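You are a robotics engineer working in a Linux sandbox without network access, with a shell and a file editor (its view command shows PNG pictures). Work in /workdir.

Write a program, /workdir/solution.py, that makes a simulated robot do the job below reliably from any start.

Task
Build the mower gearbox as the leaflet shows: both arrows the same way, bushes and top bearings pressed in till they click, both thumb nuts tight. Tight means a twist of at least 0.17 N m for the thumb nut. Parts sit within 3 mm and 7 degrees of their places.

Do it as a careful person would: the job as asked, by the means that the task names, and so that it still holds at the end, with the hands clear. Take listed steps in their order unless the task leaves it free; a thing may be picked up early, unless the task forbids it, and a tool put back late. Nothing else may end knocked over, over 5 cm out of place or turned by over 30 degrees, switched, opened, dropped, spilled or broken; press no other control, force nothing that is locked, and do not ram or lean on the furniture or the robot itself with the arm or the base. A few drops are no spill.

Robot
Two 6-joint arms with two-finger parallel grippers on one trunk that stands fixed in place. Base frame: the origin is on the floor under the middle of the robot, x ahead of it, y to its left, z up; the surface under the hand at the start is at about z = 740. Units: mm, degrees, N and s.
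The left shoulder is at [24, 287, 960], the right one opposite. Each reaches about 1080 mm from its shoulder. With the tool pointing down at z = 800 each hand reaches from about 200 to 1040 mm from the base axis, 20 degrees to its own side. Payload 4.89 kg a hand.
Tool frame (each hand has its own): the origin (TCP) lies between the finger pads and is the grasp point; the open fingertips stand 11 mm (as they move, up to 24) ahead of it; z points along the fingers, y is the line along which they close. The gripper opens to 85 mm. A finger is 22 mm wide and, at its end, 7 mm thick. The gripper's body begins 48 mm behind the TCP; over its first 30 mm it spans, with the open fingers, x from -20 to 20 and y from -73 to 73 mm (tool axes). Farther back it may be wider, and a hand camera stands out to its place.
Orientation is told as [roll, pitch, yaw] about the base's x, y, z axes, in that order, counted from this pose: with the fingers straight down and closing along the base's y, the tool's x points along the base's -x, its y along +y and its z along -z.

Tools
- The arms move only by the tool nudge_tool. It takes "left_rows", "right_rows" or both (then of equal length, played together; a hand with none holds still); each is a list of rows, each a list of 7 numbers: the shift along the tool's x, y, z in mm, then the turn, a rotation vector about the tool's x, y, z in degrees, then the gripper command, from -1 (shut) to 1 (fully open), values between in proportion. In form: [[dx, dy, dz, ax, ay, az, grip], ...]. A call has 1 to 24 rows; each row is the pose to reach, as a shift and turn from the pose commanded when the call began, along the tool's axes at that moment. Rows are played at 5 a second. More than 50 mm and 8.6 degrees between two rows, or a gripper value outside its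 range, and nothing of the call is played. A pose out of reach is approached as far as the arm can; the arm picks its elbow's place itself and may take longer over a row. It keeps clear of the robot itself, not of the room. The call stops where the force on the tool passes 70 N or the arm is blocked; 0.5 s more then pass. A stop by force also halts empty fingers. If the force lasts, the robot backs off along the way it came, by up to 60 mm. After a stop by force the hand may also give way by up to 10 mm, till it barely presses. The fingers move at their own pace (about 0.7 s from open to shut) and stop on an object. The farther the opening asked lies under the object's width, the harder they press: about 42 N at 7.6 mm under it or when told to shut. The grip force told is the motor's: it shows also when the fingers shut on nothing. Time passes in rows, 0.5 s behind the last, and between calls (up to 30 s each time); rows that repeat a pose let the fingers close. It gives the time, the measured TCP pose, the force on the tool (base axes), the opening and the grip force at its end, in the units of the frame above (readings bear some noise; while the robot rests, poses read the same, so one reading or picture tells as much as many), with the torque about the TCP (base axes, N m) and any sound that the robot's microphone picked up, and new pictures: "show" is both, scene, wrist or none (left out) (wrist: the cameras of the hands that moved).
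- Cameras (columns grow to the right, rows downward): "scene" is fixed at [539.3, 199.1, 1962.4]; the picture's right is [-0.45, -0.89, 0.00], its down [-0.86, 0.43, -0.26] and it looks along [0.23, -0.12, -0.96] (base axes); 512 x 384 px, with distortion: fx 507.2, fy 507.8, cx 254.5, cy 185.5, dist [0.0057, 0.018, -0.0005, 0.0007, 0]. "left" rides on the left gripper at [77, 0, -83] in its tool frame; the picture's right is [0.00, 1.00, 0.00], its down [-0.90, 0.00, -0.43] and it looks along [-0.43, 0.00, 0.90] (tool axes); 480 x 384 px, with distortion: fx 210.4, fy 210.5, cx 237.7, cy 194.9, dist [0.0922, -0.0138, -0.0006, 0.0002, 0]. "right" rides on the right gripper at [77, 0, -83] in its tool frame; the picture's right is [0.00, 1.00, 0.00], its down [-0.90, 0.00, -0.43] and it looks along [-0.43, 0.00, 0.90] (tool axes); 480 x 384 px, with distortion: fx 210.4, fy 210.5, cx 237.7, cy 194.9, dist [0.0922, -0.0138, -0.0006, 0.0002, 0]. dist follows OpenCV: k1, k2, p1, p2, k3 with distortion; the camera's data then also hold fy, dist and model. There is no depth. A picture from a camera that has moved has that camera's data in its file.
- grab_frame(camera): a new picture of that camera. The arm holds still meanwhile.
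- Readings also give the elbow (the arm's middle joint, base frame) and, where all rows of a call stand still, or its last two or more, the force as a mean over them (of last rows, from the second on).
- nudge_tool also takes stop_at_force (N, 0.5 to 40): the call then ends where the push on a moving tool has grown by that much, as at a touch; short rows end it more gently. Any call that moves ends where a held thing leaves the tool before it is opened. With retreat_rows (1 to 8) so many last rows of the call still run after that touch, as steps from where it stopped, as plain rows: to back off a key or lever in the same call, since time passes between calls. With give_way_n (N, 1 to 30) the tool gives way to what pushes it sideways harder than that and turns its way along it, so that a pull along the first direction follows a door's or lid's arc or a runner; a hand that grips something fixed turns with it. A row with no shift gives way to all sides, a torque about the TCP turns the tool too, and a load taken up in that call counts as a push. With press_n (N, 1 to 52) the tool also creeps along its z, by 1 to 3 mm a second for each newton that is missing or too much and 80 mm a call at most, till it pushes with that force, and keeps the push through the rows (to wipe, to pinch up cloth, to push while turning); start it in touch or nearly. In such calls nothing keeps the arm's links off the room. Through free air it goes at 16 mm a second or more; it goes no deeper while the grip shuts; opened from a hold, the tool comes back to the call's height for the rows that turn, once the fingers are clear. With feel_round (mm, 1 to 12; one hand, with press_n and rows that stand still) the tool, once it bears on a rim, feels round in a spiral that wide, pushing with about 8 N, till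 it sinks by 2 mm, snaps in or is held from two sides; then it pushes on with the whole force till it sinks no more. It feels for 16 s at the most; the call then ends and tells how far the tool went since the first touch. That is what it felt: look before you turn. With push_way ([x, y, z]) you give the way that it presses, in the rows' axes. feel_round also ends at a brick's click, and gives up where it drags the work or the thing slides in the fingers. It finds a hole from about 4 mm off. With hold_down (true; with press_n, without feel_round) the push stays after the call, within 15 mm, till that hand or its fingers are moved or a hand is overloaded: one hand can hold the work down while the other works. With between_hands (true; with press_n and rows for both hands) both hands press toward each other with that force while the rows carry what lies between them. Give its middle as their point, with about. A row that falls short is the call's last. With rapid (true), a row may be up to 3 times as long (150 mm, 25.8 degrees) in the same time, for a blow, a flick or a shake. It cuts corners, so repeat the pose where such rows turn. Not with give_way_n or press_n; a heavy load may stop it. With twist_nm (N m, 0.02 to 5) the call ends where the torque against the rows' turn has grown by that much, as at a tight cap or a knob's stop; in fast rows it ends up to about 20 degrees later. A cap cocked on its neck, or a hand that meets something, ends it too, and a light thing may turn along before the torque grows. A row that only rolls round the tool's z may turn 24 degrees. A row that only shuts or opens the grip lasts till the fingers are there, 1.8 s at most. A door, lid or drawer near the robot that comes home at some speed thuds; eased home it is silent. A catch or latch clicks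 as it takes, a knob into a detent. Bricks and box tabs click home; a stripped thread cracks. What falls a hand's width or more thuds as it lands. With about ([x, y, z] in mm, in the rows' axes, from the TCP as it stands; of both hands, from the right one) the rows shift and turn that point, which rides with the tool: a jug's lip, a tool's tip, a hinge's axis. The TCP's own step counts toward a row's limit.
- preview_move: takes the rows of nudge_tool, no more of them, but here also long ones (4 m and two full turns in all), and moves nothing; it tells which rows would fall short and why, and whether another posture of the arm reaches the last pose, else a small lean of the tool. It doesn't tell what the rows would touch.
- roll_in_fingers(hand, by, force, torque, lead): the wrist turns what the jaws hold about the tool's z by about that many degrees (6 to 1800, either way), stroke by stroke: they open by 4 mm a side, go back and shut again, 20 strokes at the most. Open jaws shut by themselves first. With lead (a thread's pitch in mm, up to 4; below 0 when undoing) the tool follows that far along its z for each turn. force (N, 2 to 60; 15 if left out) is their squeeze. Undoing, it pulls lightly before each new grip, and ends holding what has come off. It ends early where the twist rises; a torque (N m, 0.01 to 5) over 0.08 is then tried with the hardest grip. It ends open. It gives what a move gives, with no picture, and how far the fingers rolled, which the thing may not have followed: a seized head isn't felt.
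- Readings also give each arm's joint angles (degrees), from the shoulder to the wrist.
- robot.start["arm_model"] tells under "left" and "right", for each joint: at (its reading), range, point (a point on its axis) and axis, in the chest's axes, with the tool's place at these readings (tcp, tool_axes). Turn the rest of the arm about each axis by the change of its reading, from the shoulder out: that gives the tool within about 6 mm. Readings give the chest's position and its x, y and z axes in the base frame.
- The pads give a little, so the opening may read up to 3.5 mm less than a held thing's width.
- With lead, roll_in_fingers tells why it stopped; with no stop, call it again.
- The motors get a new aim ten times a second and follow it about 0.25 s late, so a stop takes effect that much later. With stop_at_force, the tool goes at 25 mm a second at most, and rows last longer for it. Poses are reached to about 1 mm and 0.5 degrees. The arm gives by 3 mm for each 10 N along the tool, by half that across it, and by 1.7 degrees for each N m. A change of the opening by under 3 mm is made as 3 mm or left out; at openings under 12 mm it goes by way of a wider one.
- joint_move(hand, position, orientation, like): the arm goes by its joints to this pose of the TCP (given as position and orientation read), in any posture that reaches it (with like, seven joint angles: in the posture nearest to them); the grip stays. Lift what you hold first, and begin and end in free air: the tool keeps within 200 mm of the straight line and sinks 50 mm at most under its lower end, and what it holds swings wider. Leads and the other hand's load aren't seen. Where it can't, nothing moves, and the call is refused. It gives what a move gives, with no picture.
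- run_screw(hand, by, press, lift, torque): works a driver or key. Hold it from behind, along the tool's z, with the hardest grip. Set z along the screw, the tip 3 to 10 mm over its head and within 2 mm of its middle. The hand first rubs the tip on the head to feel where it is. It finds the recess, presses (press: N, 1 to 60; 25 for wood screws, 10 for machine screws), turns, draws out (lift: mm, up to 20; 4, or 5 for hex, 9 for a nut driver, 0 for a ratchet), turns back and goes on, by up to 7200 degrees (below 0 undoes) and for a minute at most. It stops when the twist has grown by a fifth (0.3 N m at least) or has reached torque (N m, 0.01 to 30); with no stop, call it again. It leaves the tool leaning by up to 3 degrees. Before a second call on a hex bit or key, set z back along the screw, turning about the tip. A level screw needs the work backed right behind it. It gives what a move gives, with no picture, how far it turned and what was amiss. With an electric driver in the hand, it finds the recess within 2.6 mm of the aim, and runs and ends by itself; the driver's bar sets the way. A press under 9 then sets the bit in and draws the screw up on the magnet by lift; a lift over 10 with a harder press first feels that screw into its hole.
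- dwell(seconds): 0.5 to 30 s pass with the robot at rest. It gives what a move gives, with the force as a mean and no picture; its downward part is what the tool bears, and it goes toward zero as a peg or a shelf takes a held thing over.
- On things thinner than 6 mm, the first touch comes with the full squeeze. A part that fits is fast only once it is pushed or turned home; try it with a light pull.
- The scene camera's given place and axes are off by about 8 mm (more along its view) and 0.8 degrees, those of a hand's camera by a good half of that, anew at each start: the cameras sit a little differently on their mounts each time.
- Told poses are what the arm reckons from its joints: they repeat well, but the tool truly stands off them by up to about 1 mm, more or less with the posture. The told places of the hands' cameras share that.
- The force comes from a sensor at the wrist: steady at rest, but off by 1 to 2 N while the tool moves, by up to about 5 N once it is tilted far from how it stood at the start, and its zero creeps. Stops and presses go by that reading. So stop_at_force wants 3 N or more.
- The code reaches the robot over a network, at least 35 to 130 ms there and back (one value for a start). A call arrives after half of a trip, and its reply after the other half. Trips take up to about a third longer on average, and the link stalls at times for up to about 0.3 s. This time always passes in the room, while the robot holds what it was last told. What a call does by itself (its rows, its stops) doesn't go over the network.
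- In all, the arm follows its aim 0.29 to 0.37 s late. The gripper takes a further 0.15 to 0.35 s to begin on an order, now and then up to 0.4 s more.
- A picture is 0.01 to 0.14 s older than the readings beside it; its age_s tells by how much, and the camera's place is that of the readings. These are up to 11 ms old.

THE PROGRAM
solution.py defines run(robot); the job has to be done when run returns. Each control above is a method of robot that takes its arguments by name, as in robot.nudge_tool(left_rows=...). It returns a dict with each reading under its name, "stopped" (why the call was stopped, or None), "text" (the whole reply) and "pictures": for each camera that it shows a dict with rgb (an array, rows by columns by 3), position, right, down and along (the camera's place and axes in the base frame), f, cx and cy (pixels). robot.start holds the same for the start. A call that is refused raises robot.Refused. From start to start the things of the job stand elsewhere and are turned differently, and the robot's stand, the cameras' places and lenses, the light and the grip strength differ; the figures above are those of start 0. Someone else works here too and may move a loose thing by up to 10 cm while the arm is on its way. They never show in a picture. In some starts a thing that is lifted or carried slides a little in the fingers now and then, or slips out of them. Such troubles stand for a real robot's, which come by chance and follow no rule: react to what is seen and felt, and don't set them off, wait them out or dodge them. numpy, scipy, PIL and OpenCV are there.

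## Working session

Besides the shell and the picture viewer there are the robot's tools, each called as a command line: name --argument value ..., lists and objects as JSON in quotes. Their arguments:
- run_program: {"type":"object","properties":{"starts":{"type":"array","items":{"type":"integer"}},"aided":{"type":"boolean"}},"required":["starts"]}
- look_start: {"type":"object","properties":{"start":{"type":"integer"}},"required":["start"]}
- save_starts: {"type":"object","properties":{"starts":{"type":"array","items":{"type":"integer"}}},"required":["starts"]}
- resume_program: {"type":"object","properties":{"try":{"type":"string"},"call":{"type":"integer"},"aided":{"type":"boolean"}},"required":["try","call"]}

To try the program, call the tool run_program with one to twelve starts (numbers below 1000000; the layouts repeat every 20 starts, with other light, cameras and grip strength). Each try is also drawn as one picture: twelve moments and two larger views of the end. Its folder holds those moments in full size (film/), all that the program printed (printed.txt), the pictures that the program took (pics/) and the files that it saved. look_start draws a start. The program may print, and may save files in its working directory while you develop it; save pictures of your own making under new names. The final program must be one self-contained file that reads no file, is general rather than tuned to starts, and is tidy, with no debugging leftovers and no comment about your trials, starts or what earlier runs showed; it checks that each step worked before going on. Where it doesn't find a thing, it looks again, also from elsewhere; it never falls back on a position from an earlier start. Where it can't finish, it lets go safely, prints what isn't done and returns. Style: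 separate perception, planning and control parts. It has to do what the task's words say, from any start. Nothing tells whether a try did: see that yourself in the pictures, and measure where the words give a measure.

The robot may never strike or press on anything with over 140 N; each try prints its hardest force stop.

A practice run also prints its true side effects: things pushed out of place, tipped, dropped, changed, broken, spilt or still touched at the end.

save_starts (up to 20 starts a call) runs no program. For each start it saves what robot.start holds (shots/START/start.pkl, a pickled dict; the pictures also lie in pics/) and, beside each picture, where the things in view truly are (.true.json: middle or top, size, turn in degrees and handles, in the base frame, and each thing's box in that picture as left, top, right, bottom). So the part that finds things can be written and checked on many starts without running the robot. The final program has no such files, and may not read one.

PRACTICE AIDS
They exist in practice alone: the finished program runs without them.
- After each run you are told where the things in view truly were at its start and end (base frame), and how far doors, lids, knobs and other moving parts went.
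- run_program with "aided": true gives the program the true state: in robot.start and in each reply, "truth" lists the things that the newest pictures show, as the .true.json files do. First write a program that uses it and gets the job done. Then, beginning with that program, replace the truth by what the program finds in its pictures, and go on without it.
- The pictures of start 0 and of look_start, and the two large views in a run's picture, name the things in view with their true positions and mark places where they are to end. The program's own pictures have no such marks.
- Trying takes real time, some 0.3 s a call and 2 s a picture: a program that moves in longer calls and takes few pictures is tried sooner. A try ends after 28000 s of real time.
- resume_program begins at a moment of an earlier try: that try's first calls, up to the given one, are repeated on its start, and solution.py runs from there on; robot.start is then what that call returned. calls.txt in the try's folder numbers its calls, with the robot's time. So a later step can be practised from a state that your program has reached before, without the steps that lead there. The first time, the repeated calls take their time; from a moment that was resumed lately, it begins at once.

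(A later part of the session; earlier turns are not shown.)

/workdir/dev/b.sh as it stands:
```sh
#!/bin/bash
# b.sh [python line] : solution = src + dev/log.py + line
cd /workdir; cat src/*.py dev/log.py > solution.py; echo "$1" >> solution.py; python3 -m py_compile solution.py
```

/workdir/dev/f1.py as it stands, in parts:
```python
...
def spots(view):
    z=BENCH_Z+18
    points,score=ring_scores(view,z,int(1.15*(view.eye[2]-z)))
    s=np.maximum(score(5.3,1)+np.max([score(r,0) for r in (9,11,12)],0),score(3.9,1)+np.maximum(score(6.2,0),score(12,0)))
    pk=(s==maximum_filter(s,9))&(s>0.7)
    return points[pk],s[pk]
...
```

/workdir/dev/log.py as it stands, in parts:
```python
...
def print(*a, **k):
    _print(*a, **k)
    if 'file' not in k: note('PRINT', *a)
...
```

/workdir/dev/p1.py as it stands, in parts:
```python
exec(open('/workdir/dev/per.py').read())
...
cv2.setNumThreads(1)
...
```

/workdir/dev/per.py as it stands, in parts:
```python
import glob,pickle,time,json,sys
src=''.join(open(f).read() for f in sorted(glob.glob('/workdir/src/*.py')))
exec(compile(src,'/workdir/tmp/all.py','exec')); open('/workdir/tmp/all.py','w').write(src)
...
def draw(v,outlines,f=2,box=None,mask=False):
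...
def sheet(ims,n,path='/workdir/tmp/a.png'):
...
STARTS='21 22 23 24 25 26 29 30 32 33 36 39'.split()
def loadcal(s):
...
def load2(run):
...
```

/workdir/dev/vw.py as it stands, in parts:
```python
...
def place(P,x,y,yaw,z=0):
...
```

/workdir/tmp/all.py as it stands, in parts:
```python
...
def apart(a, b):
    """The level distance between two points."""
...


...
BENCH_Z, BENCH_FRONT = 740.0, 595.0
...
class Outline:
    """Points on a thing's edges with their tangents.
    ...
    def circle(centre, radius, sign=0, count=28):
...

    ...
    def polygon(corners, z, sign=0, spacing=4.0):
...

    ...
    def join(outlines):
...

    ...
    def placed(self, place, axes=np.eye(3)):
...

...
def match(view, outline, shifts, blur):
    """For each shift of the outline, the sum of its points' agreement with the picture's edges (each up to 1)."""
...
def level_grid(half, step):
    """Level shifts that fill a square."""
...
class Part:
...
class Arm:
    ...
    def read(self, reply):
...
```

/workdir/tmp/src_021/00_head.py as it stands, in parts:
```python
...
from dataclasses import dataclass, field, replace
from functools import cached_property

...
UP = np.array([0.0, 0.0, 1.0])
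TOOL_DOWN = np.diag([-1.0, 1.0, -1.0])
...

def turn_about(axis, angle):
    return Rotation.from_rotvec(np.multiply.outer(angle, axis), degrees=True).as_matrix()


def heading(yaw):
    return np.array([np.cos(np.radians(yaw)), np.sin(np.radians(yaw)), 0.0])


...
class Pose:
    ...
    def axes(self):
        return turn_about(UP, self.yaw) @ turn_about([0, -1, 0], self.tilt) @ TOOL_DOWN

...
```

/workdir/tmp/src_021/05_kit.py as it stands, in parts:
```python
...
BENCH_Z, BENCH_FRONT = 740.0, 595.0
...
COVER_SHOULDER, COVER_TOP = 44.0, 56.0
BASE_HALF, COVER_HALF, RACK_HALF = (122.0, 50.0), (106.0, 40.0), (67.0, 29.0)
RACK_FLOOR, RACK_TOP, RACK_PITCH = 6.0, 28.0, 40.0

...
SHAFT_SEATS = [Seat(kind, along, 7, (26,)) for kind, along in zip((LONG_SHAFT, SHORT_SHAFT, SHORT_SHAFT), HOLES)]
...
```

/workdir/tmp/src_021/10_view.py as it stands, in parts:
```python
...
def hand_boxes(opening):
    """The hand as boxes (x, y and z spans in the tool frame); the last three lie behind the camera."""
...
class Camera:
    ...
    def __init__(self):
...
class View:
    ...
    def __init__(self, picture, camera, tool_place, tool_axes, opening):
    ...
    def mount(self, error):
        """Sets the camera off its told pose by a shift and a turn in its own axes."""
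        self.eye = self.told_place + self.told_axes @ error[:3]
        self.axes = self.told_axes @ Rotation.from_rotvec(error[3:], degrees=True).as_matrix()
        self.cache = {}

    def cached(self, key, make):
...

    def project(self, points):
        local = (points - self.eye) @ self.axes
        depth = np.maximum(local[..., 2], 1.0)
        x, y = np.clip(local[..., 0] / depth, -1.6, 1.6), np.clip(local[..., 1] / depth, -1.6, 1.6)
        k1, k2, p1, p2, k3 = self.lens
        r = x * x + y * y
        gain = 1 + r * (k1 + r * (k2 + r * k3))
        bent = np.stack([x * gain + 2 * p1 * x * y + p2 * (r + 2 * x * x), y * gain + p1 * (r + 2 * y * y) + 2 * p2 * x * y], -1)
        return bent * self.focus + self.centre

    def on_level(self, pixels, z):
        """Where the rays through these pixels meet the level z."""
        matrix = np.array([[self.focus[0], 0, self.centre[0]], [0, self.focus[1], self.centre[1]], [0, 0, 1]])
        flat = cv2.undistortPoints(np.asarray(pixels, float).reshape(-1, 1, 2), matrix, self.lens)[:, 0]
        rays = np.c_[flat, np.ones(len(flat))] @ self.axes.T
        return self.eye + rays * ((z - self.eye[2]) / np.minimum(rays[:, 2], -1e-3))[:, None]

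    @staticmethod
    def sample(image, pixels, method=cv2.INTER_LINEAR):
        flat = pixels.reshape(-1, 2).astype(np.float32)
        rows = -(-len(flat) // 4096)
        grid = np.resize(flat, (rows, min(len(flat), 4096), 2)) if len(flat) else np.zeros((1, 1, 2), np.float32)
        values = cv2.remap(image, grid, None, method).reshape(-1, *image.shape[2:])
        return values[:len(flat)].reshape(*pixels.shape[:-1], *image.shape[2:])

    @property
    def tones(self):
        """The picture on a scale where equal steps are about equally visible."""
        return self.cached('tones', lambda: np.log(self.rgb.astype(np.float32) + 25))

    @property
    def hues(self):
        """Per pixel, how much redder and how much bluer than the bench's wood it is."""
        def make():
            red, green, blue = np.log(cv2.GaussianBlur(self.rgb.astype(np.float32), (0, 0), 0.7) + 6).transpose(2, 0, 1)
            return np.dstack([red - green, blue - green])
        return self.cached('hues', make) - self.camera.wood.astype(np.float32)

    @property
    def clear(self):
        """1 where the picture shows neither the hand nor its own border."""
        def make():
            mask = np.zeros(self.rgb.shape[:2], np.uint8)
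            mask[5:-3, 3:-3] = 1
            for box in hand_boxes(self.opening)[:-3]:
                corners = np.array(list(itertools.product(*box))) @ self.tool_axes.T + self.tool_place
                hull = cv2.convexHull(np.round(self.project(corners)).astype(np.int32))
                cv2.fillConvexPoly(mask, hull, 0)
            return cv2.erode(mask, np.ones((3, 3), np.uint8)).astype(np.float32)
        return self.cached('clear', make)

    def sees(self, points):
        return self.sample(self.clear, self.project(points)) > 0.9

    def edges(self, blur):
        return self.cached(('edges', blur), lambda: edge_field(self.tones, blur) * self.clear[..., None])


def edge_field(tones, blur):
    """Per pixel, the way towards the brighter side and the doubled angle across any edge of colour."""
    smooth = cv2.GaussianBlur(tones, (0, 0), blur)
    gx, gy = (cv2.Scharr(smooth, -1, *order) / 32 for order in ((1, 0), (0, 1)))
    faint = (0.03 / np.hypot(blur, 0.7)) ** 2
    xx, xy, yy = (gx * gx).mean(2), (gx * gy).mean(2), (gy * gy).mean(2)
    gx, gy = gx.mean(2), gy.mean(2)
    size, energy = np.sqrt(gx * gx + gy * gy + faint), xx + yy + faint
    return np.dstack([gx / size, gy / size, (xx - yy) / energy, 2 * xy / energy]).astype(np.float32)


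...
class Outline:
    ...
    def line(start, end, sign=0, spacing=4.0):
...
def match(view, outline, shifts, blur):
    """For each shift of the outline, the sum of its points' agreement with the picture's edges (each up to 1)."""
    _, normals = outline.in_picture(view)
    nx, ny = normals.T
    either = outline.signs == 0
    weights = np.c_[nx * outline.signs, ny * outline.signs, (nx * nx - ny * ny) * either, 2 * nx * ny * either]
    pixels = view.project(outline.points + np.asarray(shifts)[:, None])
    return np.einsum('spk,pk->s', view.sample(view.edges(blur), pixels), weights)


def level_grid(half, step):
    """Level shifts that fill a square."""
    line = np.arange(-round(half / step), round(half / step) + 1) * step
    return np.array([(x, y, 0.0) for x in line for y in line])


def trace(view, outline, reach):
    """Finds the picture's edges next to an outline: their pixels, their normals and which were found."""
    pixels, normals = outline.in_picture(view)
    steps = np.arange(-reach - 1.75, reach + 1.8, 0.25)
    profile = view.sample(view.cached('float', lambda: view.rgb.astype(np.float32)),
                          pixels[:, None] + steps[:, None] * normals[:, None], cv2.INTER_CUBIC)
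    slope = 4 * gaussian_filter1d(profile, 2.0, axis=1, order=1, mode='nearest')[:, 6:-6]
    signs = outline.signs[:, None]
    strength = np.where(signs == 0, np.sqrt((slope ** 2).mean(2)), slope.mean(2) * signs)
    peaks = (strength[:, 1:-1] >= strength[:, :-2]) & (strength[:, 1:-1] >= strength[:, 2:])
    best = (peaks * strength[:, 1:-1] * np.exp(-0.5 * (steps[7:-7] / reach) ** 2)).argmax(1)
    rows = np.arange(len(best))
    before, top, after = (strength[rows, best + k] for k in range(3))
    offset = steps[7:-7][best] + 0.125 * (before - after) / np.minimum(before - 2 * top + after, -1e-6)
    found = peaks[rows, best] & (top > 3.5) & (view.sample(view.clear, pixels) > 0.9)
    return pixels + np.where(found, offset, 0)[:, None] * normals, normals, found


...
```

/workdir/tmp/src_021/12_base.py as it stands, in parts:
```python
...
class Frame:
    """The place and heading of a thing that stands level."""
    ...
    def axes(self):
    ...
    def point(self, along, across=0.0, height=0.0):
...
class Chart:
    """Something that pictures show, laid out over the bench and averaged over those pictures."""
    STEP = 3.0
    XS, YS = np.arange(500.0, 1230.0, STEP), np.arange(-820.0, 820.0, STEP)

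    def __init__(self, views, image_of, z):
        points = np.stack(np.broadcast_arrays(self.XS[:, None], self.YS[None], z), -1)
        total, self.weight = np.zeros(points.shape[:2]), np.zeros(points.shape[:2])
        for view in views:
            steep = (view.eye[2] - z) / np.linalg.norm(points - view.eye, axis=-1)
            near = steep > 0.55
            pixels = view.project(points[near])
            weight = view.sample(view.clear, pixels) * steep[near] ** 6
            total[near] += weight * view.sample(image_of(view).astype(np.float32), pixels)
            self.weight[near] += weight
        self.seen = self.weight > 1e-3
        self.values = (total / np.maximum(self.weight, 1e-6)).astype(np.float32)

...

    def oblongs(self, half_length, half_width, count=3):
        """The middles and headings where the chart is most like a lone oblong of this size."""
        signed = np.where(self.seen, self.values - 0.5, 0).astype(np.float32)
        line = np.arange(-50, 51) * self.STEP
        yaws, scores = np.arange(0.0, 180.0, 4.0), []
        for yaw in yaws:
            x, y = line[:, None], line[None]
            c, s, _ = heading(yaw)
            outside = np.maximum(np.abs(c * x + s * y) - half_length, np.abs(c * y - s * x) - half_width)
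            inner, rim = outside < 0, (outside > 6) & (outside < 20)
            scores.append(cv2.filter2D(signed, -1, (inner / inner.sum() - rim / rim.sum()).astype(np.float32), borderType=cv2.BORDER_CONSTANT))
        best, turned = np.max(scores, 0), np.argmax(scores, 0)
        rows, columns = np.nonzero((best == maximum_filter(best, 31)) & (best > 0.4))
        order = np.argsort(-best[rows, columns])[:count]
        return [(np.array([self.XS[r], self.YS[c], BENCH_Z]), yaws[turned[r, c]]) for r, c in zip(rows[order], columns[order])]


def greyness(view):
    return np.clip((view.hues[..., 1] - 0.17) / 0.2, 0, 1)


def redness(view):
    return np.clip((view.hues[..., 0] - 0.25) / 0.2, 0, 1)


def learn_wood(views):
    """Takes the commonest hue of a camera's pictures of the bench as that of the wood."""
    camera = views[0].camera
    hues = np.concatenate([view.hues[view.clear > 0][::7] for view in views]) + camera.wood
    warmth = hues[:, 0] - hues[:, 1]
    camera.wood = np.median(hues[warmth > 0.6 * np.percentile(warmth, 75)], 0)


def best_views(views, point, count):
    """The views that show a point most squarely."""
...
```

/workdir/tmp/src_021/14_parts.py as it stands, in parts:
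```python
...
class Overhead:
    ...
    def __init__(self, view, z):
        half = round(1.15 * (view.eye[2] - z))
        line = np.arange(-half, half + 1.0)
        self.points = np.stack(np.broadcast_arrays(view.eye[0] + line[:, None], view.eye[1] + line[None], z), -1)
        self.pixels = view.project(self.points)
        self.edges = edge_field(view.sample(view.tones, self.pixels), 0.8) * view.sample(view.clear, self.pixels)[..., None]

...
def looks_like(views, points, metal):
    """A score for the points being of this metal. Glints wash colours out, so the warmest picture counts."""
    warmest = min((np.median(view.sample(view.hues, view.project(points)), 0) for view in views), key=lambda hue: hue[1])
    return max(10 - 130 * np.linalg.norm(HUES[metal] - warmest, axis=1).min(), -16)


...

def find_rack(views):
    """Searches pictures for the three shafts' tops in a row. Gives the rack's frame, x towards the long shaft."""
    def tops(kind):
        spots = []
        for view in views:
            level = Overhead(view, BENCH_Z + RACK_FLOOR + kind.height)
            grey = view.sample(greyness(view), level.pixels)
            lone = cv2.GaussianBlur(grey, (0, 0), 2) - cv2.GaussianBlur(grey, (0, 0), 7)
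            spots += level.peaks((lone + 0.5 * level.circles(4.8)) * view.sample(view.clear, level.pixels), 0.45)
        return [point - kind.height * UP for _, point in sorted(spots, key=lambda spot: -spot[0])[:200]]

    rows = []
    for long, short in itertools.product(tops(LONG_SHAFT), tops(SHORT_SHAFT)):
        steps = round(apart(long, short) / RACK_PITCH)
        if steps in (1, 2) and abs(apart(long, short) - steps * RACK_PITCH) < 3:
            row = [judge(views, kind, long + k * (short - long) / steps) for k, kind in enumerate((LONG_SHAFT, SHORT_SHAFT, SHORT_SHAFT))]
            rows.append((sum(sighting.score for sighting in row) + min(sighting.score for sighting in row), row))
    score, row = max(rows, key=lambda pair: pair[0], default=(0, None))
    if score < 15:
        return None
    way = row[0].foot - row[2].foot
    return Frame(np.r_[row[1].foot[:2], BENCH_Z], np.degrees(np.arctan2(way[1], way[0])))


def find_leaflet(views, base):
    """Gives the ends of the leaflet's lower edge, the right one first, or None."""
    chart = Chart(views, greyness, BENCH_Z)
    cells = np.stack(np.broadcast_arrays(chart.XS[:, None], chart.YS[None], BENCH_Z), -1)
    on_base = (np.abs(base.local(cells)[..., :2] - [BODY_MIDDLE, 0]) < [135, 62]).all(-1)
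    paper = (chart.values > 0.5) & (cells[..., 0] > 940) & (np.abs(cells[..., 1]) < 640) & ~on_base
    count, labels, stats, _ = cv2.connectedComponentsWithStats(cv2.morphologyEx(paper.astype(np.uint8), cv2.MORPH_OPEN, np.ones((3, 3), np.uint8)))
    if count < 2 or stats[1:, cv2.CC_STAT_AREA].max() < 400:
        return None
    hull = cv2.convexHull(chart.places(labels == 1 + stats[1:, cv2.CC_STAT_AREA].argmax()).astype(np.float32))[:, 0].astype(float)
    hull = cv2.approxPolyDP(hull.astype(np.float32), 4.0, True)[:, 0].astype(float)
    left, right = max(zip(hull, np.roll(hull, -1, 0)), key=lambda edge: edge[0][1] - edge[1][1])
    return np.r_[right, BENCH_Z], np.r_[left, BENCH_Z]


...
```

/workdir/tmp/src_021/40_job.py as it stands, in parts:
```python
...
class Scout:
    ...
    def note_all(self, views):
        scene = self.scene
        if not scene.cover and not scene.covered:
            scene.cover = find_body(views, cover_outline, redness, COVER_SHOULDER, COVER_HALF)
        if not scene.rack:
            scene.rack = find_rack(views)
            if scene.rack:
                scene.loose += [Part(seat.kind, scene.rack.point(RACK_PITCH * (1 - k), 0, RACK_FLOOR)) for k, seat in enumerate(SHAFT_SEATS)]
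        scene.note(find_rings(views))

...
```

```bash
cd /workdir && python3 - <<'E'
import re
def sub(path, old, new, count=1):
    s=open(path).read(); assert old in s, (path, old); open(path,'w').write(s.replace(old,new,count))
sub('src/00_head.py','from functools import cached_property','from functools import cached_property, lru_cache')
sub('src/00_head.py','''def heading(yaw):''','''def attitude(yaw, tilt):
    """The axes of a thing that is turned by yaw and whose top leans backwards by tilt."""
    (c, s, _), (ct, st, _) = heading(yaw), heading(tilt)
    return np.array([[c * ct, -s, -c * st], [s * ct, c, -s * st], [st, 0, ct]])


def heading(yaw):''')
sub('src/00_head.py','turn_about(UP, self.yaw) @ turn_about([0, -1, 0], self.tilt) @ TOOL_DOWN','attitude(self.yaw, self.tilt) @ TOOL_DOWN')
sub('src/00_head.py','''def turn_about(axis, angle):
    return Rotation.from_rotvec(np.multiply.outer(angle, axis), degrees=True).as_matrix()


''','')
sub('src/00_head.py','def attitude(yaw, tilt):','def attitude(yaw, tilt=0.0):')
import glob
for f in glob.glob('src/*.py')+['dev/log.py']:
    s=open(f).read(); s=re.sub(r'turn_about\(UP, ([^()]*)\)',r'attitude(\1)',s); open(f,'w').write(s)

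p='src/10_view.py'
s=open(p).read()
a=s.index("        self.cache = {}\n"); b=s.index("    def on_level")
s=s[:a]+'''
    def project(self, points):
        local = (points - self.eye) @ self.axes
        depth = np.maximum(local[..., 2], 1.0)
        x, y = np.clip(local[..., 0] / depth, -1.6, 1.6), np.clip(local[..., 1] / depth, -1.6, 1.6)
        k1, k2, p1, p2, k3 = self.lens
        r = x * x + y * y
        gain = 1 + r * (k1 + r * (k2 + r * k3)) + 2 * (p1 * y + p2 * x)
        return np.stack([x * gain + p2 * r, y * gain + p1 * r], -1) * self.focus + self.centre

'''+s[b:]
a=s.index("    @property\n    def tones"); b=s.index("def edge_field")
s=s[:a]+'''    def tones(self):
        """The picture on a scale where equal steps are about equally visible."""
        return np.log(self.rgb.astype(np.float32) + 25)

    @cached_property
    def smooth(self):
        return cv2.GaussianBlur(self.rgb, (0, 0), 0.7)

    def hues(self, pixels):
        """How much redder and how much bluer than the bench's wood the picture is at these pixels."""
        logs = np.log(self.sample(self.smooth, pixels).astype(np.float32) + 6)
        return logs[..., ::2] - logs[..., 1:2] - self.camera.wood

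    @cached_property
    def mask(self):
        """255 where the picture shows neither the hand nor its own border."""
        mask = np.zeros(self.rgb.shape[:2], np.uint8)
        mask[5:-3, 3:-3] = 255
        for box in hand_boxes(self.opening)[:-3]:
            corners = np.array(list(itertools.product(*box))) @ self.tool_axes.T + self.tool_place
            cv2.fillConvexPoly(mask, cv2.convexHull(np.round(self.project(corners)).astype(np.int32)), 0)
        return cv2.erode(mask, np.ones((3, 3), np.uint8))

    def clear(self, pixels):
        return self.sample(self.mask, pixels) > 230

    def sees(self, points):
        return self.clear(self.project(points))


@lru_cache(maxsize=46)
def picture_edges(view, blur):
    """A picture's edge field, in thousandths to save memory."""
    return (1000 * edge_field(view.tones(), blur) * (view.mask > 0)[..., None]).astype(np.int16)


'''+s[b:]
s=s.replace("return np.einsum('spk,pk->s', view.sample(view.edges(blur), pixels), weights)",
 "return view.sample(picture_edges(view, blur), pixels).reshape(len(pixels), -1) @ weights.ravel() / 1000")
s=s.replace('''    line = np.arange(-round(half / step), round(half / step) + 1) * step
    return np.array([(x, y, 0.0) for x in line for y in line])''','''    line = np.arange(-round(half / step), round(half / step) + 1) * step
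    return np.stack(np.broadcast_arrays(line[:, None], line[None], 0.0), -1).reshape(-1, 3)''')
s=s.replace('''view.sample(view.cached('float', lambda: view.rgb.astype(np.float32)),
                          pixels[:, None]''','''view.sample(view.rgb.astype(np.float32), pixels[:, None]''')
s=s.replace("(view.sample(view.clear, pixels) > 0.9)","view.clear(pixels)")
s=s.replace('''        rows = -(-len(flat) // 4096)
        grid = np.resize(flat, (rows, min(len(flat), 4096), 2)) if len(flat) else np.zeros((1, 1, 2), np.float32)
''','''        width = min(len(flat) + 1, 4096)
        grid = np.concatenate([flat, np.zeros((width - len(flat) % width, 2), np.float32)]).reshape(-1, width, 2)
''')
open(p,'w').write(s)

p='src/12_base.py'
sub(p,'def __init__(self, views, image_of, z):','def __init__(self, views, tint, z):')
sub(p,'weight = view.sample(view.clear, pixels) * steep[near] ** 6','weight = view.clear(pixels) * steep[near] ** 6')
sub(p,'view.sample(image_of(view).astype(np.float32), pixels)','tint(view.hues(pixels))')
sub(p,'"""Something that pictures show, laid out','"""A tint that pictures show, laid out')
sub(p,'''def greyness(view):
    return np.clip((view.hues[''','''def greyness(hues):
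    return np.clip((hues[''')
sub(p,'''def redness(view):
    return np.clip((view.hues[''','''def redness(hues):
    return np.clip((hues[''')
sub(p,'view.hues[view.clear > 0][::7]','view.hues(np.argwhere(view.mask.T)[::7])')
p='src/14_parts.py'
sub(p,'edge_field(view.sample(view.tones, self.pixels), 0.8) * view.sample(view.clear, self.pixels)[..., None]','edge_field(view.sample(view.tones(), self.pixels), 0.8) * view.clear(self.pixels)[..., None]')
sub(p,'view.sample(view.hues, view.project(points))','view.hues(view.project(points))')
sub(p,'grey = view.sample(greyness(view), level.pixels)','grey = greyness(view.hues(level.pixels))')
sub(p,'* view.sample(view.clear, level.pixels)','* view.clear(level.pixels)')
E
grep -n "turn_about" src/*.py; OMP_NUM_THREADS=1 python3 dev/p1.py 5 | cut -c1-150 | head -24
```

```text
base 1.7 s 217 MB
cal 6.6 s 234 MB
Frame(place=array([820.23,  -7.74, 740.61]), yaw=np.float64(-0.5311463294728005)) [array([ 3.26,  1.42,  7.49, -0.01, -0.16, -0.13]), array([-1.24, -2
(array([1067., -310.,  740.]), array([1043.,  104.,  740.]))
leaflet 0.3 s 240 MB
Frame(place=array([ 828.12, -322.17,  740.63]), yaw=np.float64(272.3846217945815))
cover 1.0 s 299 MB
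None
rack 28.2 s 299 MB
15
rings 17.5 s 319 MB
Tue Dec 29 01:58:54 2026    /tmp/prof

         35941871 function calls (35923216 primitive calls) in 55.622 seconds

   Ordered by: internal time
   List reduced from 460 to 12 due to restriction <12>

   ncalls  tottime  percall  cumtime  percall filename:lineno(function)
   293489   10.579    0.000   14.183    0.000 /workdir/tmp/all.py:200(project)
      882    7.104    0.008    7.104    0.008 {filter2D}
   360280    3.914    0.000    3.914    0.000 {method 'reduce' of 'numpy.ufunc' objects}
   247315    2.673    0.000    2.673    0.000 {remap}
```

```bash
cd /workdir && cat > dev/p2.py <<'E'
exec(open('/workdir/dev/per.py').read())
ims=[]
for run,c in (('021_start5',(920,150,790)),('021_start6',(935.7,166.3,790))):
    vs,cams=load2(run); c=np.array(c,float)
    vv=sorted([v for v in vs[:44] if v.sees(c+level_grid(30,15)).mean()>.7],key=lambda v:apart(v.eye,c))[:5]
    ims+=[draw(v,[],2,(c,80)) for v in vv]
vv=[v for v in vs if v.call==233]
ims+=[draw(vv[0],[],2,((954,202,830),80))]
vs,cams=load2('021_start2')
for v in vs:
    if 'shaft' in v.step and not v.hold: ims.append(cv2.resize(v.rgb[:240,120:360,::-1],(320,320),interpolation=cv2.INTER_CUBIC))
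sheet(ims,5)
E
python3 dev/p2.py; grep -n shaft runs/021_start2/notes.txt | grep -v noted | cut -c1-200
```

```text
68:[230 436] STEP putting in a long shaft cpu 127
69:[232 440]   locate long shaft [929.3  230.78 745.73] moved [0.17 0.23 0.  ] 0.6 24
70:[236 450]   picked left long shaft yaw 86 tilt 0 w 10.1 [ 0.4 -0.4 -1.1]
74:[242 463] STEP putting in a short shaft cpu 128
75:[245 467]   locate short shaft [919.44 151.57 745.73] moved [-0.92  0.54  0.  ] 0.5 20
76:[249 477]   picked left short shaft yaw 81 tilt 0 w 10.1 [ 0.2 -0.4 -0.8]
77:[251 480]    truth in hand short shaft [-0.73  0.13 -0.13] tilt 0
80:[255 490] STEP putting in a short shaft cpu 129
81:[258 494]   locate short shaft [924.67 191.11 745.73] moved [-0.08  0.33  0.  ] 0.7 28
82:[262 504]   picked left short shaft yaw 84 tilt 0 w 10.1 [-0.8 -0.2 -0.6]
83:[264 507]    truth in hand short shaft [-0.81 -0.6   0.47] tilt 0
148:[412 837]    truth in hand long shaft [ -84.53   -0.73 -101.58] tilt 0
159:[431 1035]    truth in hand long shaft [  27.09    0.26 -101.07] tilt 0
170:[450 1230]    truth in hand long shaft [-57.3   -0.43 -97.97] tilt 0
```

View /workdir/tmp/a.png

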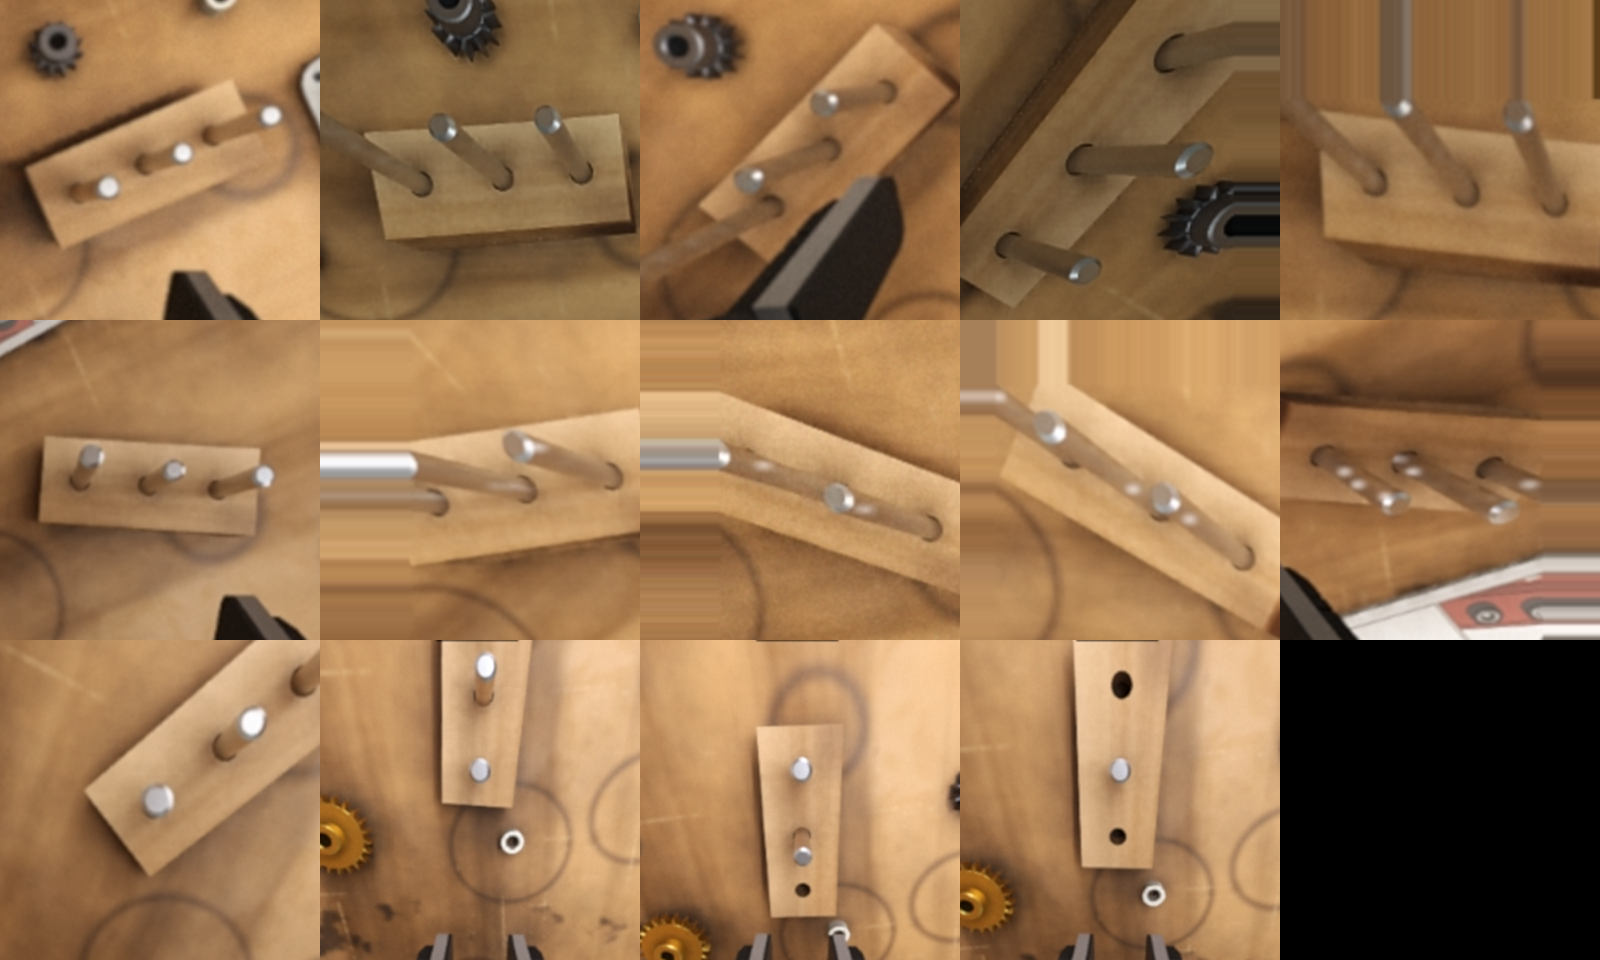

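```bash
cd /workdir && cat > dev/p3.py <<'E'
exec(open('/workdir/dev/per.py').read())
for run,c,yaw in (('021_start5',(919.9,150.2,740),89.7),('021_start6',(935.7,166.3,740),62.2),('021_start4',(901.9,189.7,740),100.4),('021_start2',(924.7,191,740),83)):
    vs,cams=load2(run); c=np.array(c,float)
    vv=sorted([v for v in vs[:44] if v.sees(c+30*UP+level_grid(30,15)).mean()>.7],key=lambda v:apart(v.eye,c))[:8]
    best=[]
    for a in np.arange(60,70,1.):
      for b in np.arange(20,31,1.):
        for z in (24,26,28,30):
            o=Outline.polygon([(-a,-b),(a,-b),(a,b),(-a,b)],z).placed(c,attitude(yaw))
            best.append((sum(match(v,o,np.zeros((1,3)),1.0)[0] for v in vv)/len(o.points)/len(vv),a,b,z))
    print(run,sorted(best)[::-1][:4])
    best=[]
    for r in np.arange(3.5,6.1,.25):
        o=Outline.join([Outline.circle((x,0,z),r) for x,z in ((40,99.5),(0,79.5),(-40,79.5))]).placed(c,attitude(yaw))
        o2=Outline.join([Outline.circle((x,0,28),r+1) for x in (40,0,-40)]).placed(c,attitude(yaw))
        print(r,np.round([sum(match(v,q,np.zeros((1,3)),.8)[0] for v in vv)/len(o.points)/len(vv) for q in (o,o2)],2),end=' ')
    print()
E
python3 dev/p3.py | sed 's/np.float64//g'
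```

```text
021_start5 [((0.6981499470702186), (62.0), (25.0), 28), ((0.6676266311712555), (63.0), (25.0), 28), ((0.6669825222334176), (62.0), (25.0), 30), ((0.6608298012095161), (62.0), (26.0), 28)]
3.5 [0.15 0.22] 3.75 [0.16 0.27] 4.0 [0.19 0.32] 4.25 [0.22 0.37] 4.5 [0.26 0.42] 4.75 [0.3  0.46] 5.0 [0.32 0.49] 5.25 [0.32 0.51] 5.5 [0.31 0.51] 5.75 [0.28 0.5 ] 6.0 [0.24 0.47] 
021_start6 [((0.6629066545485315), (62.0), (25.0), 30), ((0.6569706665301561), (62.0), (25.0), 28), ((0.6551566985112826), (63.0), (25.0), 30), ((0.6508702352613088), (61.0), (25.0), 28)]
3.5 [0.15 0.21] 3.75 [0.18 0.24] 4.0 [0.22 0.27] 4.25 [0.25 0.31] 4.5 [0.28 0.33] 4.75 [0.29 0.36] 5.0 [0.29 0.37] 5.25 [0.29 0.38] 5.5 [0.27 0.38] 5.75 [0.25 0.36] 6.0 [0.22 0.34] 
021_start4 [((0.712795717452135), (62.0), (25.0), 28), ((0.6956431768370405), (62.0), (24.0), 28), ((0.6825351449790886), (63.0), (25.0), 28), ((0.6794559423336685), (61.0), (25.0), 28)]
3.5 [0.23 0.18] 3.75 [0.23 0.2 ] 4.0 [0.24 0.23] 4.25 [0.24 0.26] 4.5 [0.24 0.3 ] 4.75 [0.24 0.33] 5.0 [0.23 0.36] 5.25 [0.22 0.38] 5.5 [0.21 0.39] 5.75 [0.18 0.39] 6.0 [0.15 0.37] 
021_start2 [((0.6768519104607996), (62.0), (25.0), 28), ((0.6614484715241304), (63.0), (25.0), 28), ((0.6510168581674929), (63.0), (25.0), 26), ((0.6491304047627223), (62.0), (25.0), 26)]
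3.5 [0.26 0.19] 3.75 [0.26 0.23] 4.0 [0.26 0.26] 4.25 [0.26 0.3 ] 4.5 [0.26 0.32] 4.75 [0.26 0.34] 5.0 [0.26 0.35] 5.25 [0.25 0.36] 5.5 [0.24 0.37] 5.75 [0.23 0.37] 6.0 [0.2  0.37] 
```

```bash
cd /workdir && python3 - <<'E'
def sub(path, old, new, count=1):
    s=open(path).read(); assert old in s, (path, old); open(path,'w').write(s.replace(old,new,count))
sub('src/05_kit.py','(67.0, 29.0)','(62.0, 25.0)')
sub('src/05_kit.py','RACK_FLOOR, RACK_TOP, RACK_PITCH = 6.0, 28.0, 40.0','RACK_FLOOR, RACK_TOP, RACK_HOLES = 6.0, 28.0, (40.0, 0.0, -40.0)')
p='src/14_parts.py'; s=open(p).read()
a=s.index('def find_rack'); b=s.index('def find_leaflet')
s=s[:a]+'''def rack_outline(_eye):
    a, b = RACK_HALF
    return Outline.join([Outline.polygon([(-a, -b), (a, -b), (a, b), (-a, b)], RACK_TOP)] + [Outline.circle((x, 0, RACK_TOP), 6.3, count=12) for x in RACK_HOLES])


def find_rack(views):
    """Searches pictures for the block with the three shafts. Gives its frame, x towards the long shaft, or None."""
    tops = np.array([(x, 0, RACK_FLOOR + seat.kind.height) for x, seat in zip(RACK_HOLES, SHAFT_SEATS)])

    def grey_tops(near, points):
        """How grey the least grey of the three tops is, for each set of them."""
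        pixels = [view.project(points) for view in near]
        seen = np.array([view.clear(each) for view, each in zip(near, pixels)])
        grey = np.array([greyness(view.hues(each)) for view, each in zip(near, pixels)])
        return ((grey * seen).sum(0) / np.maximum(seen.sum(0), 1)).min(-1)

    found = []
    for spot in Chart(views, greyness, BENCH_Z + tops[1, 2]).specks(5, 30):
        near = best_views(views, spot + RACK_TOP * UP, 6)
        frames = [Frame(spot, yaw) for yaw in np.arange(0.0, 360.0, 3.0)]
        greys = grey_tops(near, np.array([tops @ frame.axes.T + spot for frame in frames])) if near else [0]
        if max(greys) > 0.15:
            frame, fit = locate_body(near[:3], rack_outline, frames[np.argmax(greys)], 5.0, 4.0)
            if fit.share > 0.45:
                turned = [Frame(np.r_[frame.place[:2], BENCH_Z], frame.yaw + turn) for turn in (0, 180)]
                found += [(fit.share + grey_tops(near, tops @ each.axes.T + each.place), each) for each in turned]
    return max(found, key=lambda pair: pair[0])[1] if found else None


'''+s[b:]
open(p,'w').write(s)
sub('src/12_base.py','''    def oblongs(''','''    def specks(self, radius, count):
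        """The places on the bench under the chart's clearest lone spots of about this radius."""
        size = radius / self.STEP
        scores = (cv2.GaussianBlur(self.values, (0, 0), 0.6 * size) - cv2.GaussianBlur(self.values, (0, 0), 2 * size)) * self.seen
        rows, columns = np.nonzero((scores == maximum_filter(scores, 5)) & (scores > 0.03))
        order = np.argsort(-scores[rows, columns])[:count]
        return [np.array([self.XS[r], self.YS[c], BENCH_Z]) for r, c in zip(rows[order], columns[order])]

    def oblongs(''')
s=open('src/40_job.py').read()
s=s.replace("[Part(seat.kind, scene.rack.point(RACK_PITCH * (1 - k), 0, RACK_FLOOR)) for k, seat in enumerate(SHAFT_SEATS)]","[Part(seat.kind, scene.rack.point(x, 0, RACK_FLOOR)) for x, seat in zip(RACK_HOLES, SHAFT_SEATS)]")
open('src/40_job.py','w').write(s)
E
cat > dev/p4.py <<'E'
exec(open('/workdir/dev/per.py').read())
cv2.setNumThreads(1)
_lb=locate_body
def locate_body(*a):
    r=_lb(*a); T.append((r[0].place[:2].round().tolist(),round(r[1].share,2))); return r
for s in STARTS+['2','4','5','6']:
    if len(s)==2: vs,cams,base,th=loadcal(s)
    else:
        vs,cams=load2('021_start'+s); th=[t for v in vs[:44] for t in v.truth]; vs=vs[:44]
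    T=[]; t0=time.time(); r=find_rack(vs)
    L=[t['centre'] for t in th if t['name']=='long shaft'][:1]
    print(s,len(vs),r and (r.point(40)[:2]-L[0][:2]),round(time.time()-t0,1),T)
E
OMP_NUM_THREADS=1 python3 dev/p4.py | sed 's/np.float64//g' | cut -c1-220
```

```text
21 34 None 1.3 [([1015.0, -104.0], (0.11)), ([1016.0, -256.0], (0.17)), ([1005.0, -75.0], (0.09)), ([1022.0, -69.0], (0.09)), ([622.0, -190.0], (0.15)), ([628.0, 124.0], (0.23)), ([761.0, 640.0], (0.17))]
22 34 [0.99 1.52] 1.2 [([617.0, 1.0], (0.19)), ([627.0, 123.0], (0.23)), ([628.0, 145.0], (0.19)), ([628.0, 83.0], (0.33)), ([921.0, 152.0], (0.48)), ([628.0, 163.0], (0.21)), ([926.0, 192.0], (0.77)), ([627.0, 309.0], (
23 34 None 1.2 [([1022.0, -281.0], (0.13)), ([619.0, 172.0], (0.06)), ([616.0, 335.0], (0.04)), ([607.0, -87.0], (0.07)), ([606.0, 498.0], (0.09)), ([620.0, 183.0], (0.08)), ([614.0, 277.0], (0.04)), ([607.0, 520.0], (0.
24 34 [ 0.31 -0.49] 1.1 [([626.0, -158.0], (0.15)), ([902.0, 189.0], (0.8)), ([909.0, 150.0], (0.48)), ([669.0, -383.0], (0.19)), ([619.0, 463.0], (0.07)), ([611.0, 276.0], (0.08)), ([613.0, -62.0], (0.17)), ([615.0, 296
25 34 None 1.1 [([626.0, 175.0], (0.05)), ([621.0, 195.0], (0.07)), ([1035.0, -265.0], (0.19)), ([795.0, 630.0], (0.15)), ([628.0, -162.0], (0.16)), ([627.0, 448.0], (0.27)), ([626.0, 281.0], (0.11)), ([1012.0, -233.0], 
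26 34 [-0.61 -0.91] 1.1 [([936.0, 168.0], (0.78)), ([624.0, -394.0], (0.09)), ([624.0, -385.0], (0.06)), ([627.0, 307.0], (0.33)), ([628.0, 491.0], (0.19)), ([619.0, -256.0], (0.08)), ([627.0, 272.0], (0.32)), ([618.0, -
29 34 None 1.2 [([623.0, 479.0], (0.06)), ([834.0, -429.0], (0.12)), ([622.0, 353.0], (0.05)), ([607.0, 209.0], (0.16)), ([622.0, 166.0], (0.09)), ([626.0, 253.0], (0.16)), ([624.0, 259.0], (0.13)), ([626.0, -592.0], (0.
30 34 [ 0.28 -1.32] 1.2 [([659.0, -161.0], (0.17)), ([901.0, 347.0], (0.81)), ([619.0, 295.0], (0.17)), ([617.0, 524.0], (0.15)), ([621.0, 343.0], (0.16)), ([622.0, 499.0], (0.1)), ([619.0, 514.0], (0.12)), ([619.0, 304.
32 34 None 1.4 [([834.0, -709.0], (0.1)), ([628.0, 279.0], (0.11)), ([626.0, -7.0], (0.09)), ([628.0, 113.0], (0.33)), ([1025.0, 185.0], (0.08)), ([628.0, 292.0], (0.11)), ([628.0, 500.0], (0.19)), ([627.0, 452.0], (0.27
33 34 [-0.24 -1.05] 1.7 [([860.0, 151.0], (0.77)), ([835.0, -708.0], (0.1)), ([845.0, -698.0], (0.09)), ([609.0, 487.0], (0.06)), ([846.0, 114.0], (0.41)), ([1024.0, -99.0], (0.13)), ([618.0, 315.0], (0.07)), ([608.0, 33
36 34 None 1.2 [([625.0, 326.0], (0.18)), ([610.0, 487.0], (0.18)), ([620.0, 182.0], (0.19)), ([620.0, -115.0], (0.14)), ([616.0, 503.0], (0.13)), ([616.0, 307.0], (0.17)), ([625.0, 189.0], (0.2)), ([618.0, 153.0], (0.21
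39 34 None 1.5 [([627.0, 139.0], (0.27)), ([1022.0, 182.0], (0.09)), ([619.0, 46.0], (0.12)), ([627.0, 92.0], (0.23)), ([629.0, 316.0], (0.3)), ([626.0, 149.0], (0.13)), ([628.0, 339.0], (0.21)), ([627.0, 162.0], (0.25))
2 44 [-0.08  1.02] 1.4 [([607.0, 517.0], (0.11)), ([615.0, -653.0], (0.04)), ([925.0, 191.0], (0.76)), ([614.0, -633.0], (0.07)), ([1017.0, -720.0], (0.05)), ([673.0, -723.0], (0.09)), ([606.0, 328.0], (0.14)), ([611.0, 
4 44 None 1.4 [([624.0, 510.0], (0.19)), ([624.0, 489.0], (0.15)), ([625.0, 159.0], (0.21)), ([625.0, 321.0], (0.2)), ([625.0, 533.0], (0.22)), ([625.0, 192.0], (0.16)), ([624.0, 342.0], (0.13)), ([618.0, 475.0], (0.21))
5 44 None 1.0 [([626.0, 510.0], (0.1)), ([626.0, 510.0], (0.09)), ([622.0, 194.0], (0.06)), ([623.0, 487.0], (0.06)), ([629.0, 211.0], (0.09)), ([626.0, 394.0], (0.06)), ([628.0, 431.0], (0.11))]
6 44 None 1.4 [([627.0, 512.0], (0.05)), ([617.0, 320.0], (0.06)), ([615.0, 303.0], (0.09)), ([626.0, 371.0], (0.08)), ([623.0, 489.0], (0.09)), ([624.0, 201.0], (0.08)), ([625.0, 195.0], (0.07)), ([621.0, 229.0], (0.1))
```

```bash
cd /workdir && python3 - <<'E'
def sub(path, old, new, count=1):
    s=open(path).read(); assert old in s, (path, old); open(path,'w').write(s.replace(old,new,count))
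sub('src/12_base.py','''        size = radius / self.STEP
        scores = (cv2.GaussianBlur(self.values, (0, 0), 0.6 * size) - cv2.GaussianBlur(self.values, (0, 0), 2 * size)) * self.seen
''','''        cells = 2 * round(radius / self.STEP) + 1
        scores = cv2.GaussianBlur(cv2.morphologyEx(self.values, cv2.MORPH_TOPHAT, np.ones((cells, cells), np.uint8)), (0, 0), 0.15 * cells)
''')
sub('src/12_base.py','(scores > 0.03))','(scores > 0.03) & (self.XS[:, None] > BENCH_FRONT))')
sub('src/14_parts.py','.specks(5, 30)','.specks(5, 60)')
E
cat >> dev/p4.py <<'E'
    ch=Chart(vs,greyness,820.); sp=ch.specks(5,200); S=[t['centre'] for t in th if t['name']=='short shaft']
    print('     ranks',[i for i,p in enumerate(sp) if min(apart(p,q) for q in S)<5])
E
OMP_NUM_THREADS=1 python3 dev/p4.py | sed 's/np.float64//g' | cut -c1-120
```

```text
21 34 None 1.9 [([831.0, 637.0], (0.12)), ([1022.0, -67.0], (0.08)), ([1005.0, -75.0], (0.09)), ([1015.0, -104.0], (0.08
     ranks []
22 34 [0.99 1.52] 1.8 [([617.0, 1.0], (0.19)), ([627.0, 123.0], (0.23)), ([628.0, 145.0], (0.19)), ([628.0, 163.0], (0.2
     ranks [40, 42]
23 34 [-0.6  -0.67] 1.9 [([623.0, -192.0], (0.08)), ([618.0, -214.0], (0.1)), ([1021.0, -285.0], (0.15)), ([627.0, -434.
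     ranks [29, 31]
24 34 [ 0.31 -0.49] 2.2 [([626.0, -158.0], (0.15)), ([902.0, 189.0], (0.8)), ([627.0, -597.0], (0.2)), ([627.0, -228.0],
     ranks [14, 27]
25 34 [-0.68  0.15] 1.9 [([626.0, 175.0], (0.05)), ([625.0, 170.0], (0.09)), ([621.0, 195.0], (0.07)), ([627.0, 448.0], 
     ranks [42, 50]
26 34 [-0.61 -0.91] 2.1 [([625.0, -378.0], (0.08)), ([624.0, -394.0], (0.09)), ([626.0, -363.0], (0.12)), ([628.0, 123.0
     ranks [58, 62]
29 34 None 2.6 [([623.0, 479.0], (0.05)), ([625.0, 302.0], (0.14)), ([626.0, 14.0], (0.1)), ([622.0, 165.0], (0.1)), ([6
     ranks [44, 46]
30 34 [ 0.28 -1.32] 2.3 [([1068.0, 22.0], (0.19)), ([619.0, 295.0], (0.17)), ([618.0, 517.0], (0.13)), ([625.0, 317.0], 
     ranks [39, 44]
32 34 [0.81 0.44] 1.9 [([626.0, -7.0], (0.09)), ([834.0, -709.0], (0.1)), ([621.0, -610.0], (0.11)), ([628.0, 131.0], (0
     ranks [46, 50]
33 34 [-0.24 -1.05] 2.6 [([609.0, 487.0], (0.06)), ([622.0, 491.0], (0.02)), ([618.0, 315.0], (0.07)), ([626.0, 483.0], 
     ranks [14, 20]
36 34 [-0.15 -0.51] 2.7 [([614.0, -2.0], (0.22)), ([616.0, 503.0], (0.13)), ([624.0, 147.0], (0.19)), ([616.0, 307.0], (
     ranks [54]
39 34 None 2.4 [([618.0, 46.0], (0.11)), ([619.0, 46.0], (0.12)), ([1022.0, 182.0], (0.09)), ([627.0, 162.0], (0.25)), (
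     ranks [70, 71]
2 44 [-0.08  1.02] 2.8 [([1013.0, -748.0], (0.09)), ([925.0, 191.0], (0.76)), ([796.0, 203.0], (0.16)), ([1011.0, -739.0
     ranks [17, 22]
4 44 None 2.1 [([625.0, 159.0], (0.21)), ([624.0, 510.0], (0.19)), ([624.0, 489.0], (0.15)), ([625.0, 533.0], (0.22)), (
     ranks [66, 68]
5 44 [0.31 0.38] 2.4 [([626.0, 510.0], (0.1)), ([626.0, 521.0], (0.06)), ([628.0, 166.0], (0.04)), ([623.0, 487.0], (0.0
     ranks [36, 41]
6 44 [ 0.28 -1.54] 3.1 [([672.0, -712.0], (0.21)), ([627.0, 512.0], (0.05)), ([626.0, 371.0], (0.08)), ([617.0, 320.0], 
     ranks [47, 56]
```

```bash
cd /workdir && python3 - <<'E'
p='src/12_base.py'; s=open(p).read()
a=s.index('    def __init__(self, views, tint, z):'); b=s.index('    def oblongs(')
s=s[:a]+'''    def __init__(self, views, tint, z, speck=0):
        """With speck, only what stands out within a square of so many cells is kept."""
        points = np.stack(np.broadcast_arrays(self.XS[:, None], self.YS[None], z), -1)
        total, weights = np.zeros(points.shape[:2]), np.zeros(points.shape[:2])
        for view in views:
            steep = (view.eye[2] - z) / np.linalg.norm(points - view.eye, axis=-1)
            near, layer = steep > 0.55, np.zeros(steep.shape, np.float32)
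            pixels = view.project(points[near])
            layer[near] = tint(view.hues(pixels))
            if speck:
                layer = cv2.morphologyEx(layer, cv2.MORPH_TOPHAT, np.ones((speck, speck), np.uint8))
            weight = view.clear(pixels) * steep[near] ** (2 if speck else 6)
            total[near] += weight * layer[near]
            weights[near] += weight
        self.seen = weights > 1e-3
        self.values = (total / (weights + (0.5 if speck else 1e-6))).astype(np.float32)

    def places(self, chosen):
        rows, columns = np.nonzero(chosen)
        return np.c_[self.XS[rows], self.YS[columns]]

    def peaks(self, count):
        """The places on the bench under the chart's highest spots."""
        scores = cv2.GaussianBlur(self.values, (0, 0), 0.8)
        chosen = (scores == maximum_filter(scores, 5)) & (scores > 0.03) & (self.XS[:, None] > BENCH_FRONT)
        return [np.r_[place, BENCH_Z] for place in self.places(chosen)[np.argsort(-scores[chosen])[:count]]]

'''+s[b:]
open(p,'w').write(s)
p='src/14_parts.py'; s=open(p).read()
s=s.replace('Chart(views, greyness, BENCH_Z + tops[1, 2]).specks(5, 60)','Chart(views, greyness, BENCH_Z + tops[1, 2], 5).peaks(40)')
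s=s.replace('greyness(view.hues(each))','shine(view.hues(each))').replace('Chart(views, greyness, BENCH_Z + tops','Chart(views, shine, BENCH_Z + tops')
open(p,'w').write(s)
p='src/12_base.py'; s=open(p).read()
s=s.replace('def redness(','''def shine(hues):
    """Like greyness, but it takes in steel that mirrors some of the wood."""
    return np.clip((hues[..., 1] - 0.05) / 0.3, 0, 1)


def redness(''')
open(p,'w').write(s)
E
sed -i 's/ch=Chart(vs,greyness,820.); sp=ch.specks(5,200)/ch=Chart(vs,shine,820.,5); sp=ch.peaks(200)/' dev/p4.py
OMP_NUM_THREADS=1 python3 dev/p4.py | sed 's/np.float64//g' | cut -c1-120 | paste - - | awk '{print}' | cut -c1-160
```

```text
21 34 None 3.4 [([811.0, 51.0], (0.14)), ([837.0, 330.0], (0.23)), ([819.0, -129.0], (0.11)), ([686.0, -465.0], (0.07)),	     ranks []
22 34 [0.99 1.52] 2.7 [([921.0, 152.0], (0.47)), ([926.0, 192.0], (0.77)), ([977.0, 39.0], (0.2)), ([1047.0, 132.0], (0.	     ranks [0, 1]
23 34 [-0.6  -0.67] 2.6 [([937.0, 211.0], (0.74)), ([860.0, 332.0], (0.14)), ([846.0, 317.0], (0.17)), ([828.0, 343.0], 	     ranks [0, 1]
24 34 [ 0.31 -0.49] 2.6 [([902.0, 189.0], (0.8)), ([909.0, 150.0], (0.48)), ([808.0, 282.0], (0.18)), ([763.0, -268.0], 	     ranks [0, 1]
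25 34 [-0.68  0.15] 2.5 [([919.0, 150.0], (0.68)), ([919.0, 110.0], (0.49)), ([905.0, -6.0], (0.21)), ([721.0, -8.0], (0	     ranks [0, 1]
26 34 [-0.61 -0.9 ] 2.7 [([936.0, 168.0], (0.79)), ([869.0, 332.0], (0.22)), ([664.0, 265.0], (0.2)), ([955.0, 203.0], (	     ranks [0, 1]
29 34 [-0.42  0.24] 2.6 [([837.0, 52.0], (0.78)), ([912.0, -160.0], (0.18)), ([640.0, 292.0], (0.14)), ([712.0, 174.0], 	     ranks [0, 1]
30 34 [ 0.28 -1.32] 2.6 [([906.0, 312.0], (0.25)), ([901.0, 347.0], (0.81)), ([660.0, -161.0], (0.16)), ([639.0, 269.0],	     ranks [0, 1]
32 34 [0.81 0.44] 2.3 [([940.0, 295.0], (0.77)), ([666.0, -150.0], (0.1)), ([988.0, -92.0], (0.11)), ([661.0, 408.0], (0	     ranks [0, 1]
33 34 [-0.24 -1.04] 2.5 [([846.0, 114.0], (0.41)), ([860.0, 151.0], (0.76)), ([874.0, 189.0], (0.47)), ([651.0, 380.0], 	     ranks [0, 1]
36 34 [-0.15 -0.51] 2.5 [([932.0, 243.0], (0.84)), ([928.0, -154.0], (0.18)), ([667.0, 302.0], (0.17)), ([672.0, 339.0],	     ranks [0, 1]
39 34 [0.13 0.17] 2.2 [([952.0, -12.0], (0.18)), ([832.0, 234.0], (0.85)), ([678.0, 408.0], (0.11)), ([690.0, 509.0], (0	     ranks [0, 2]
2 44 [-0.08  1.02] 3.5 [([920.0, 151.0], (0.19)), ([925.0, 191.0], (0.76)), ([975.0, 41.0], (0.14)), ([657.0, 144.0], (0	     ranks [0, 1]
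4 44 [0.1  0.84] 3.5 [([909.0, 151.0], (0.58)), ([902.0, 190.0], (0.75)), ([948.0, 50.0], (0.28)), ([897.0, 659.0], (0.2	     ranks [0, 1]
5 44 [0.31 0.38] 2.8 [([920.0, 111.0], (0.13)), ([920.0, 150.0], (0.8)), ([910.0, -2.0], (0.2)), ([719.0, -5.0], (0.12))	     ranks [0, 1]
6 44 [ 0.28 -1.54] 3.3 [([918.0, 132.0], (0.23)), ([937.0, 167.0], (0.86)), ([955.0, 202.0], (0.23)), ([856.0, -143.0], 	     ranks [0, 1]
```

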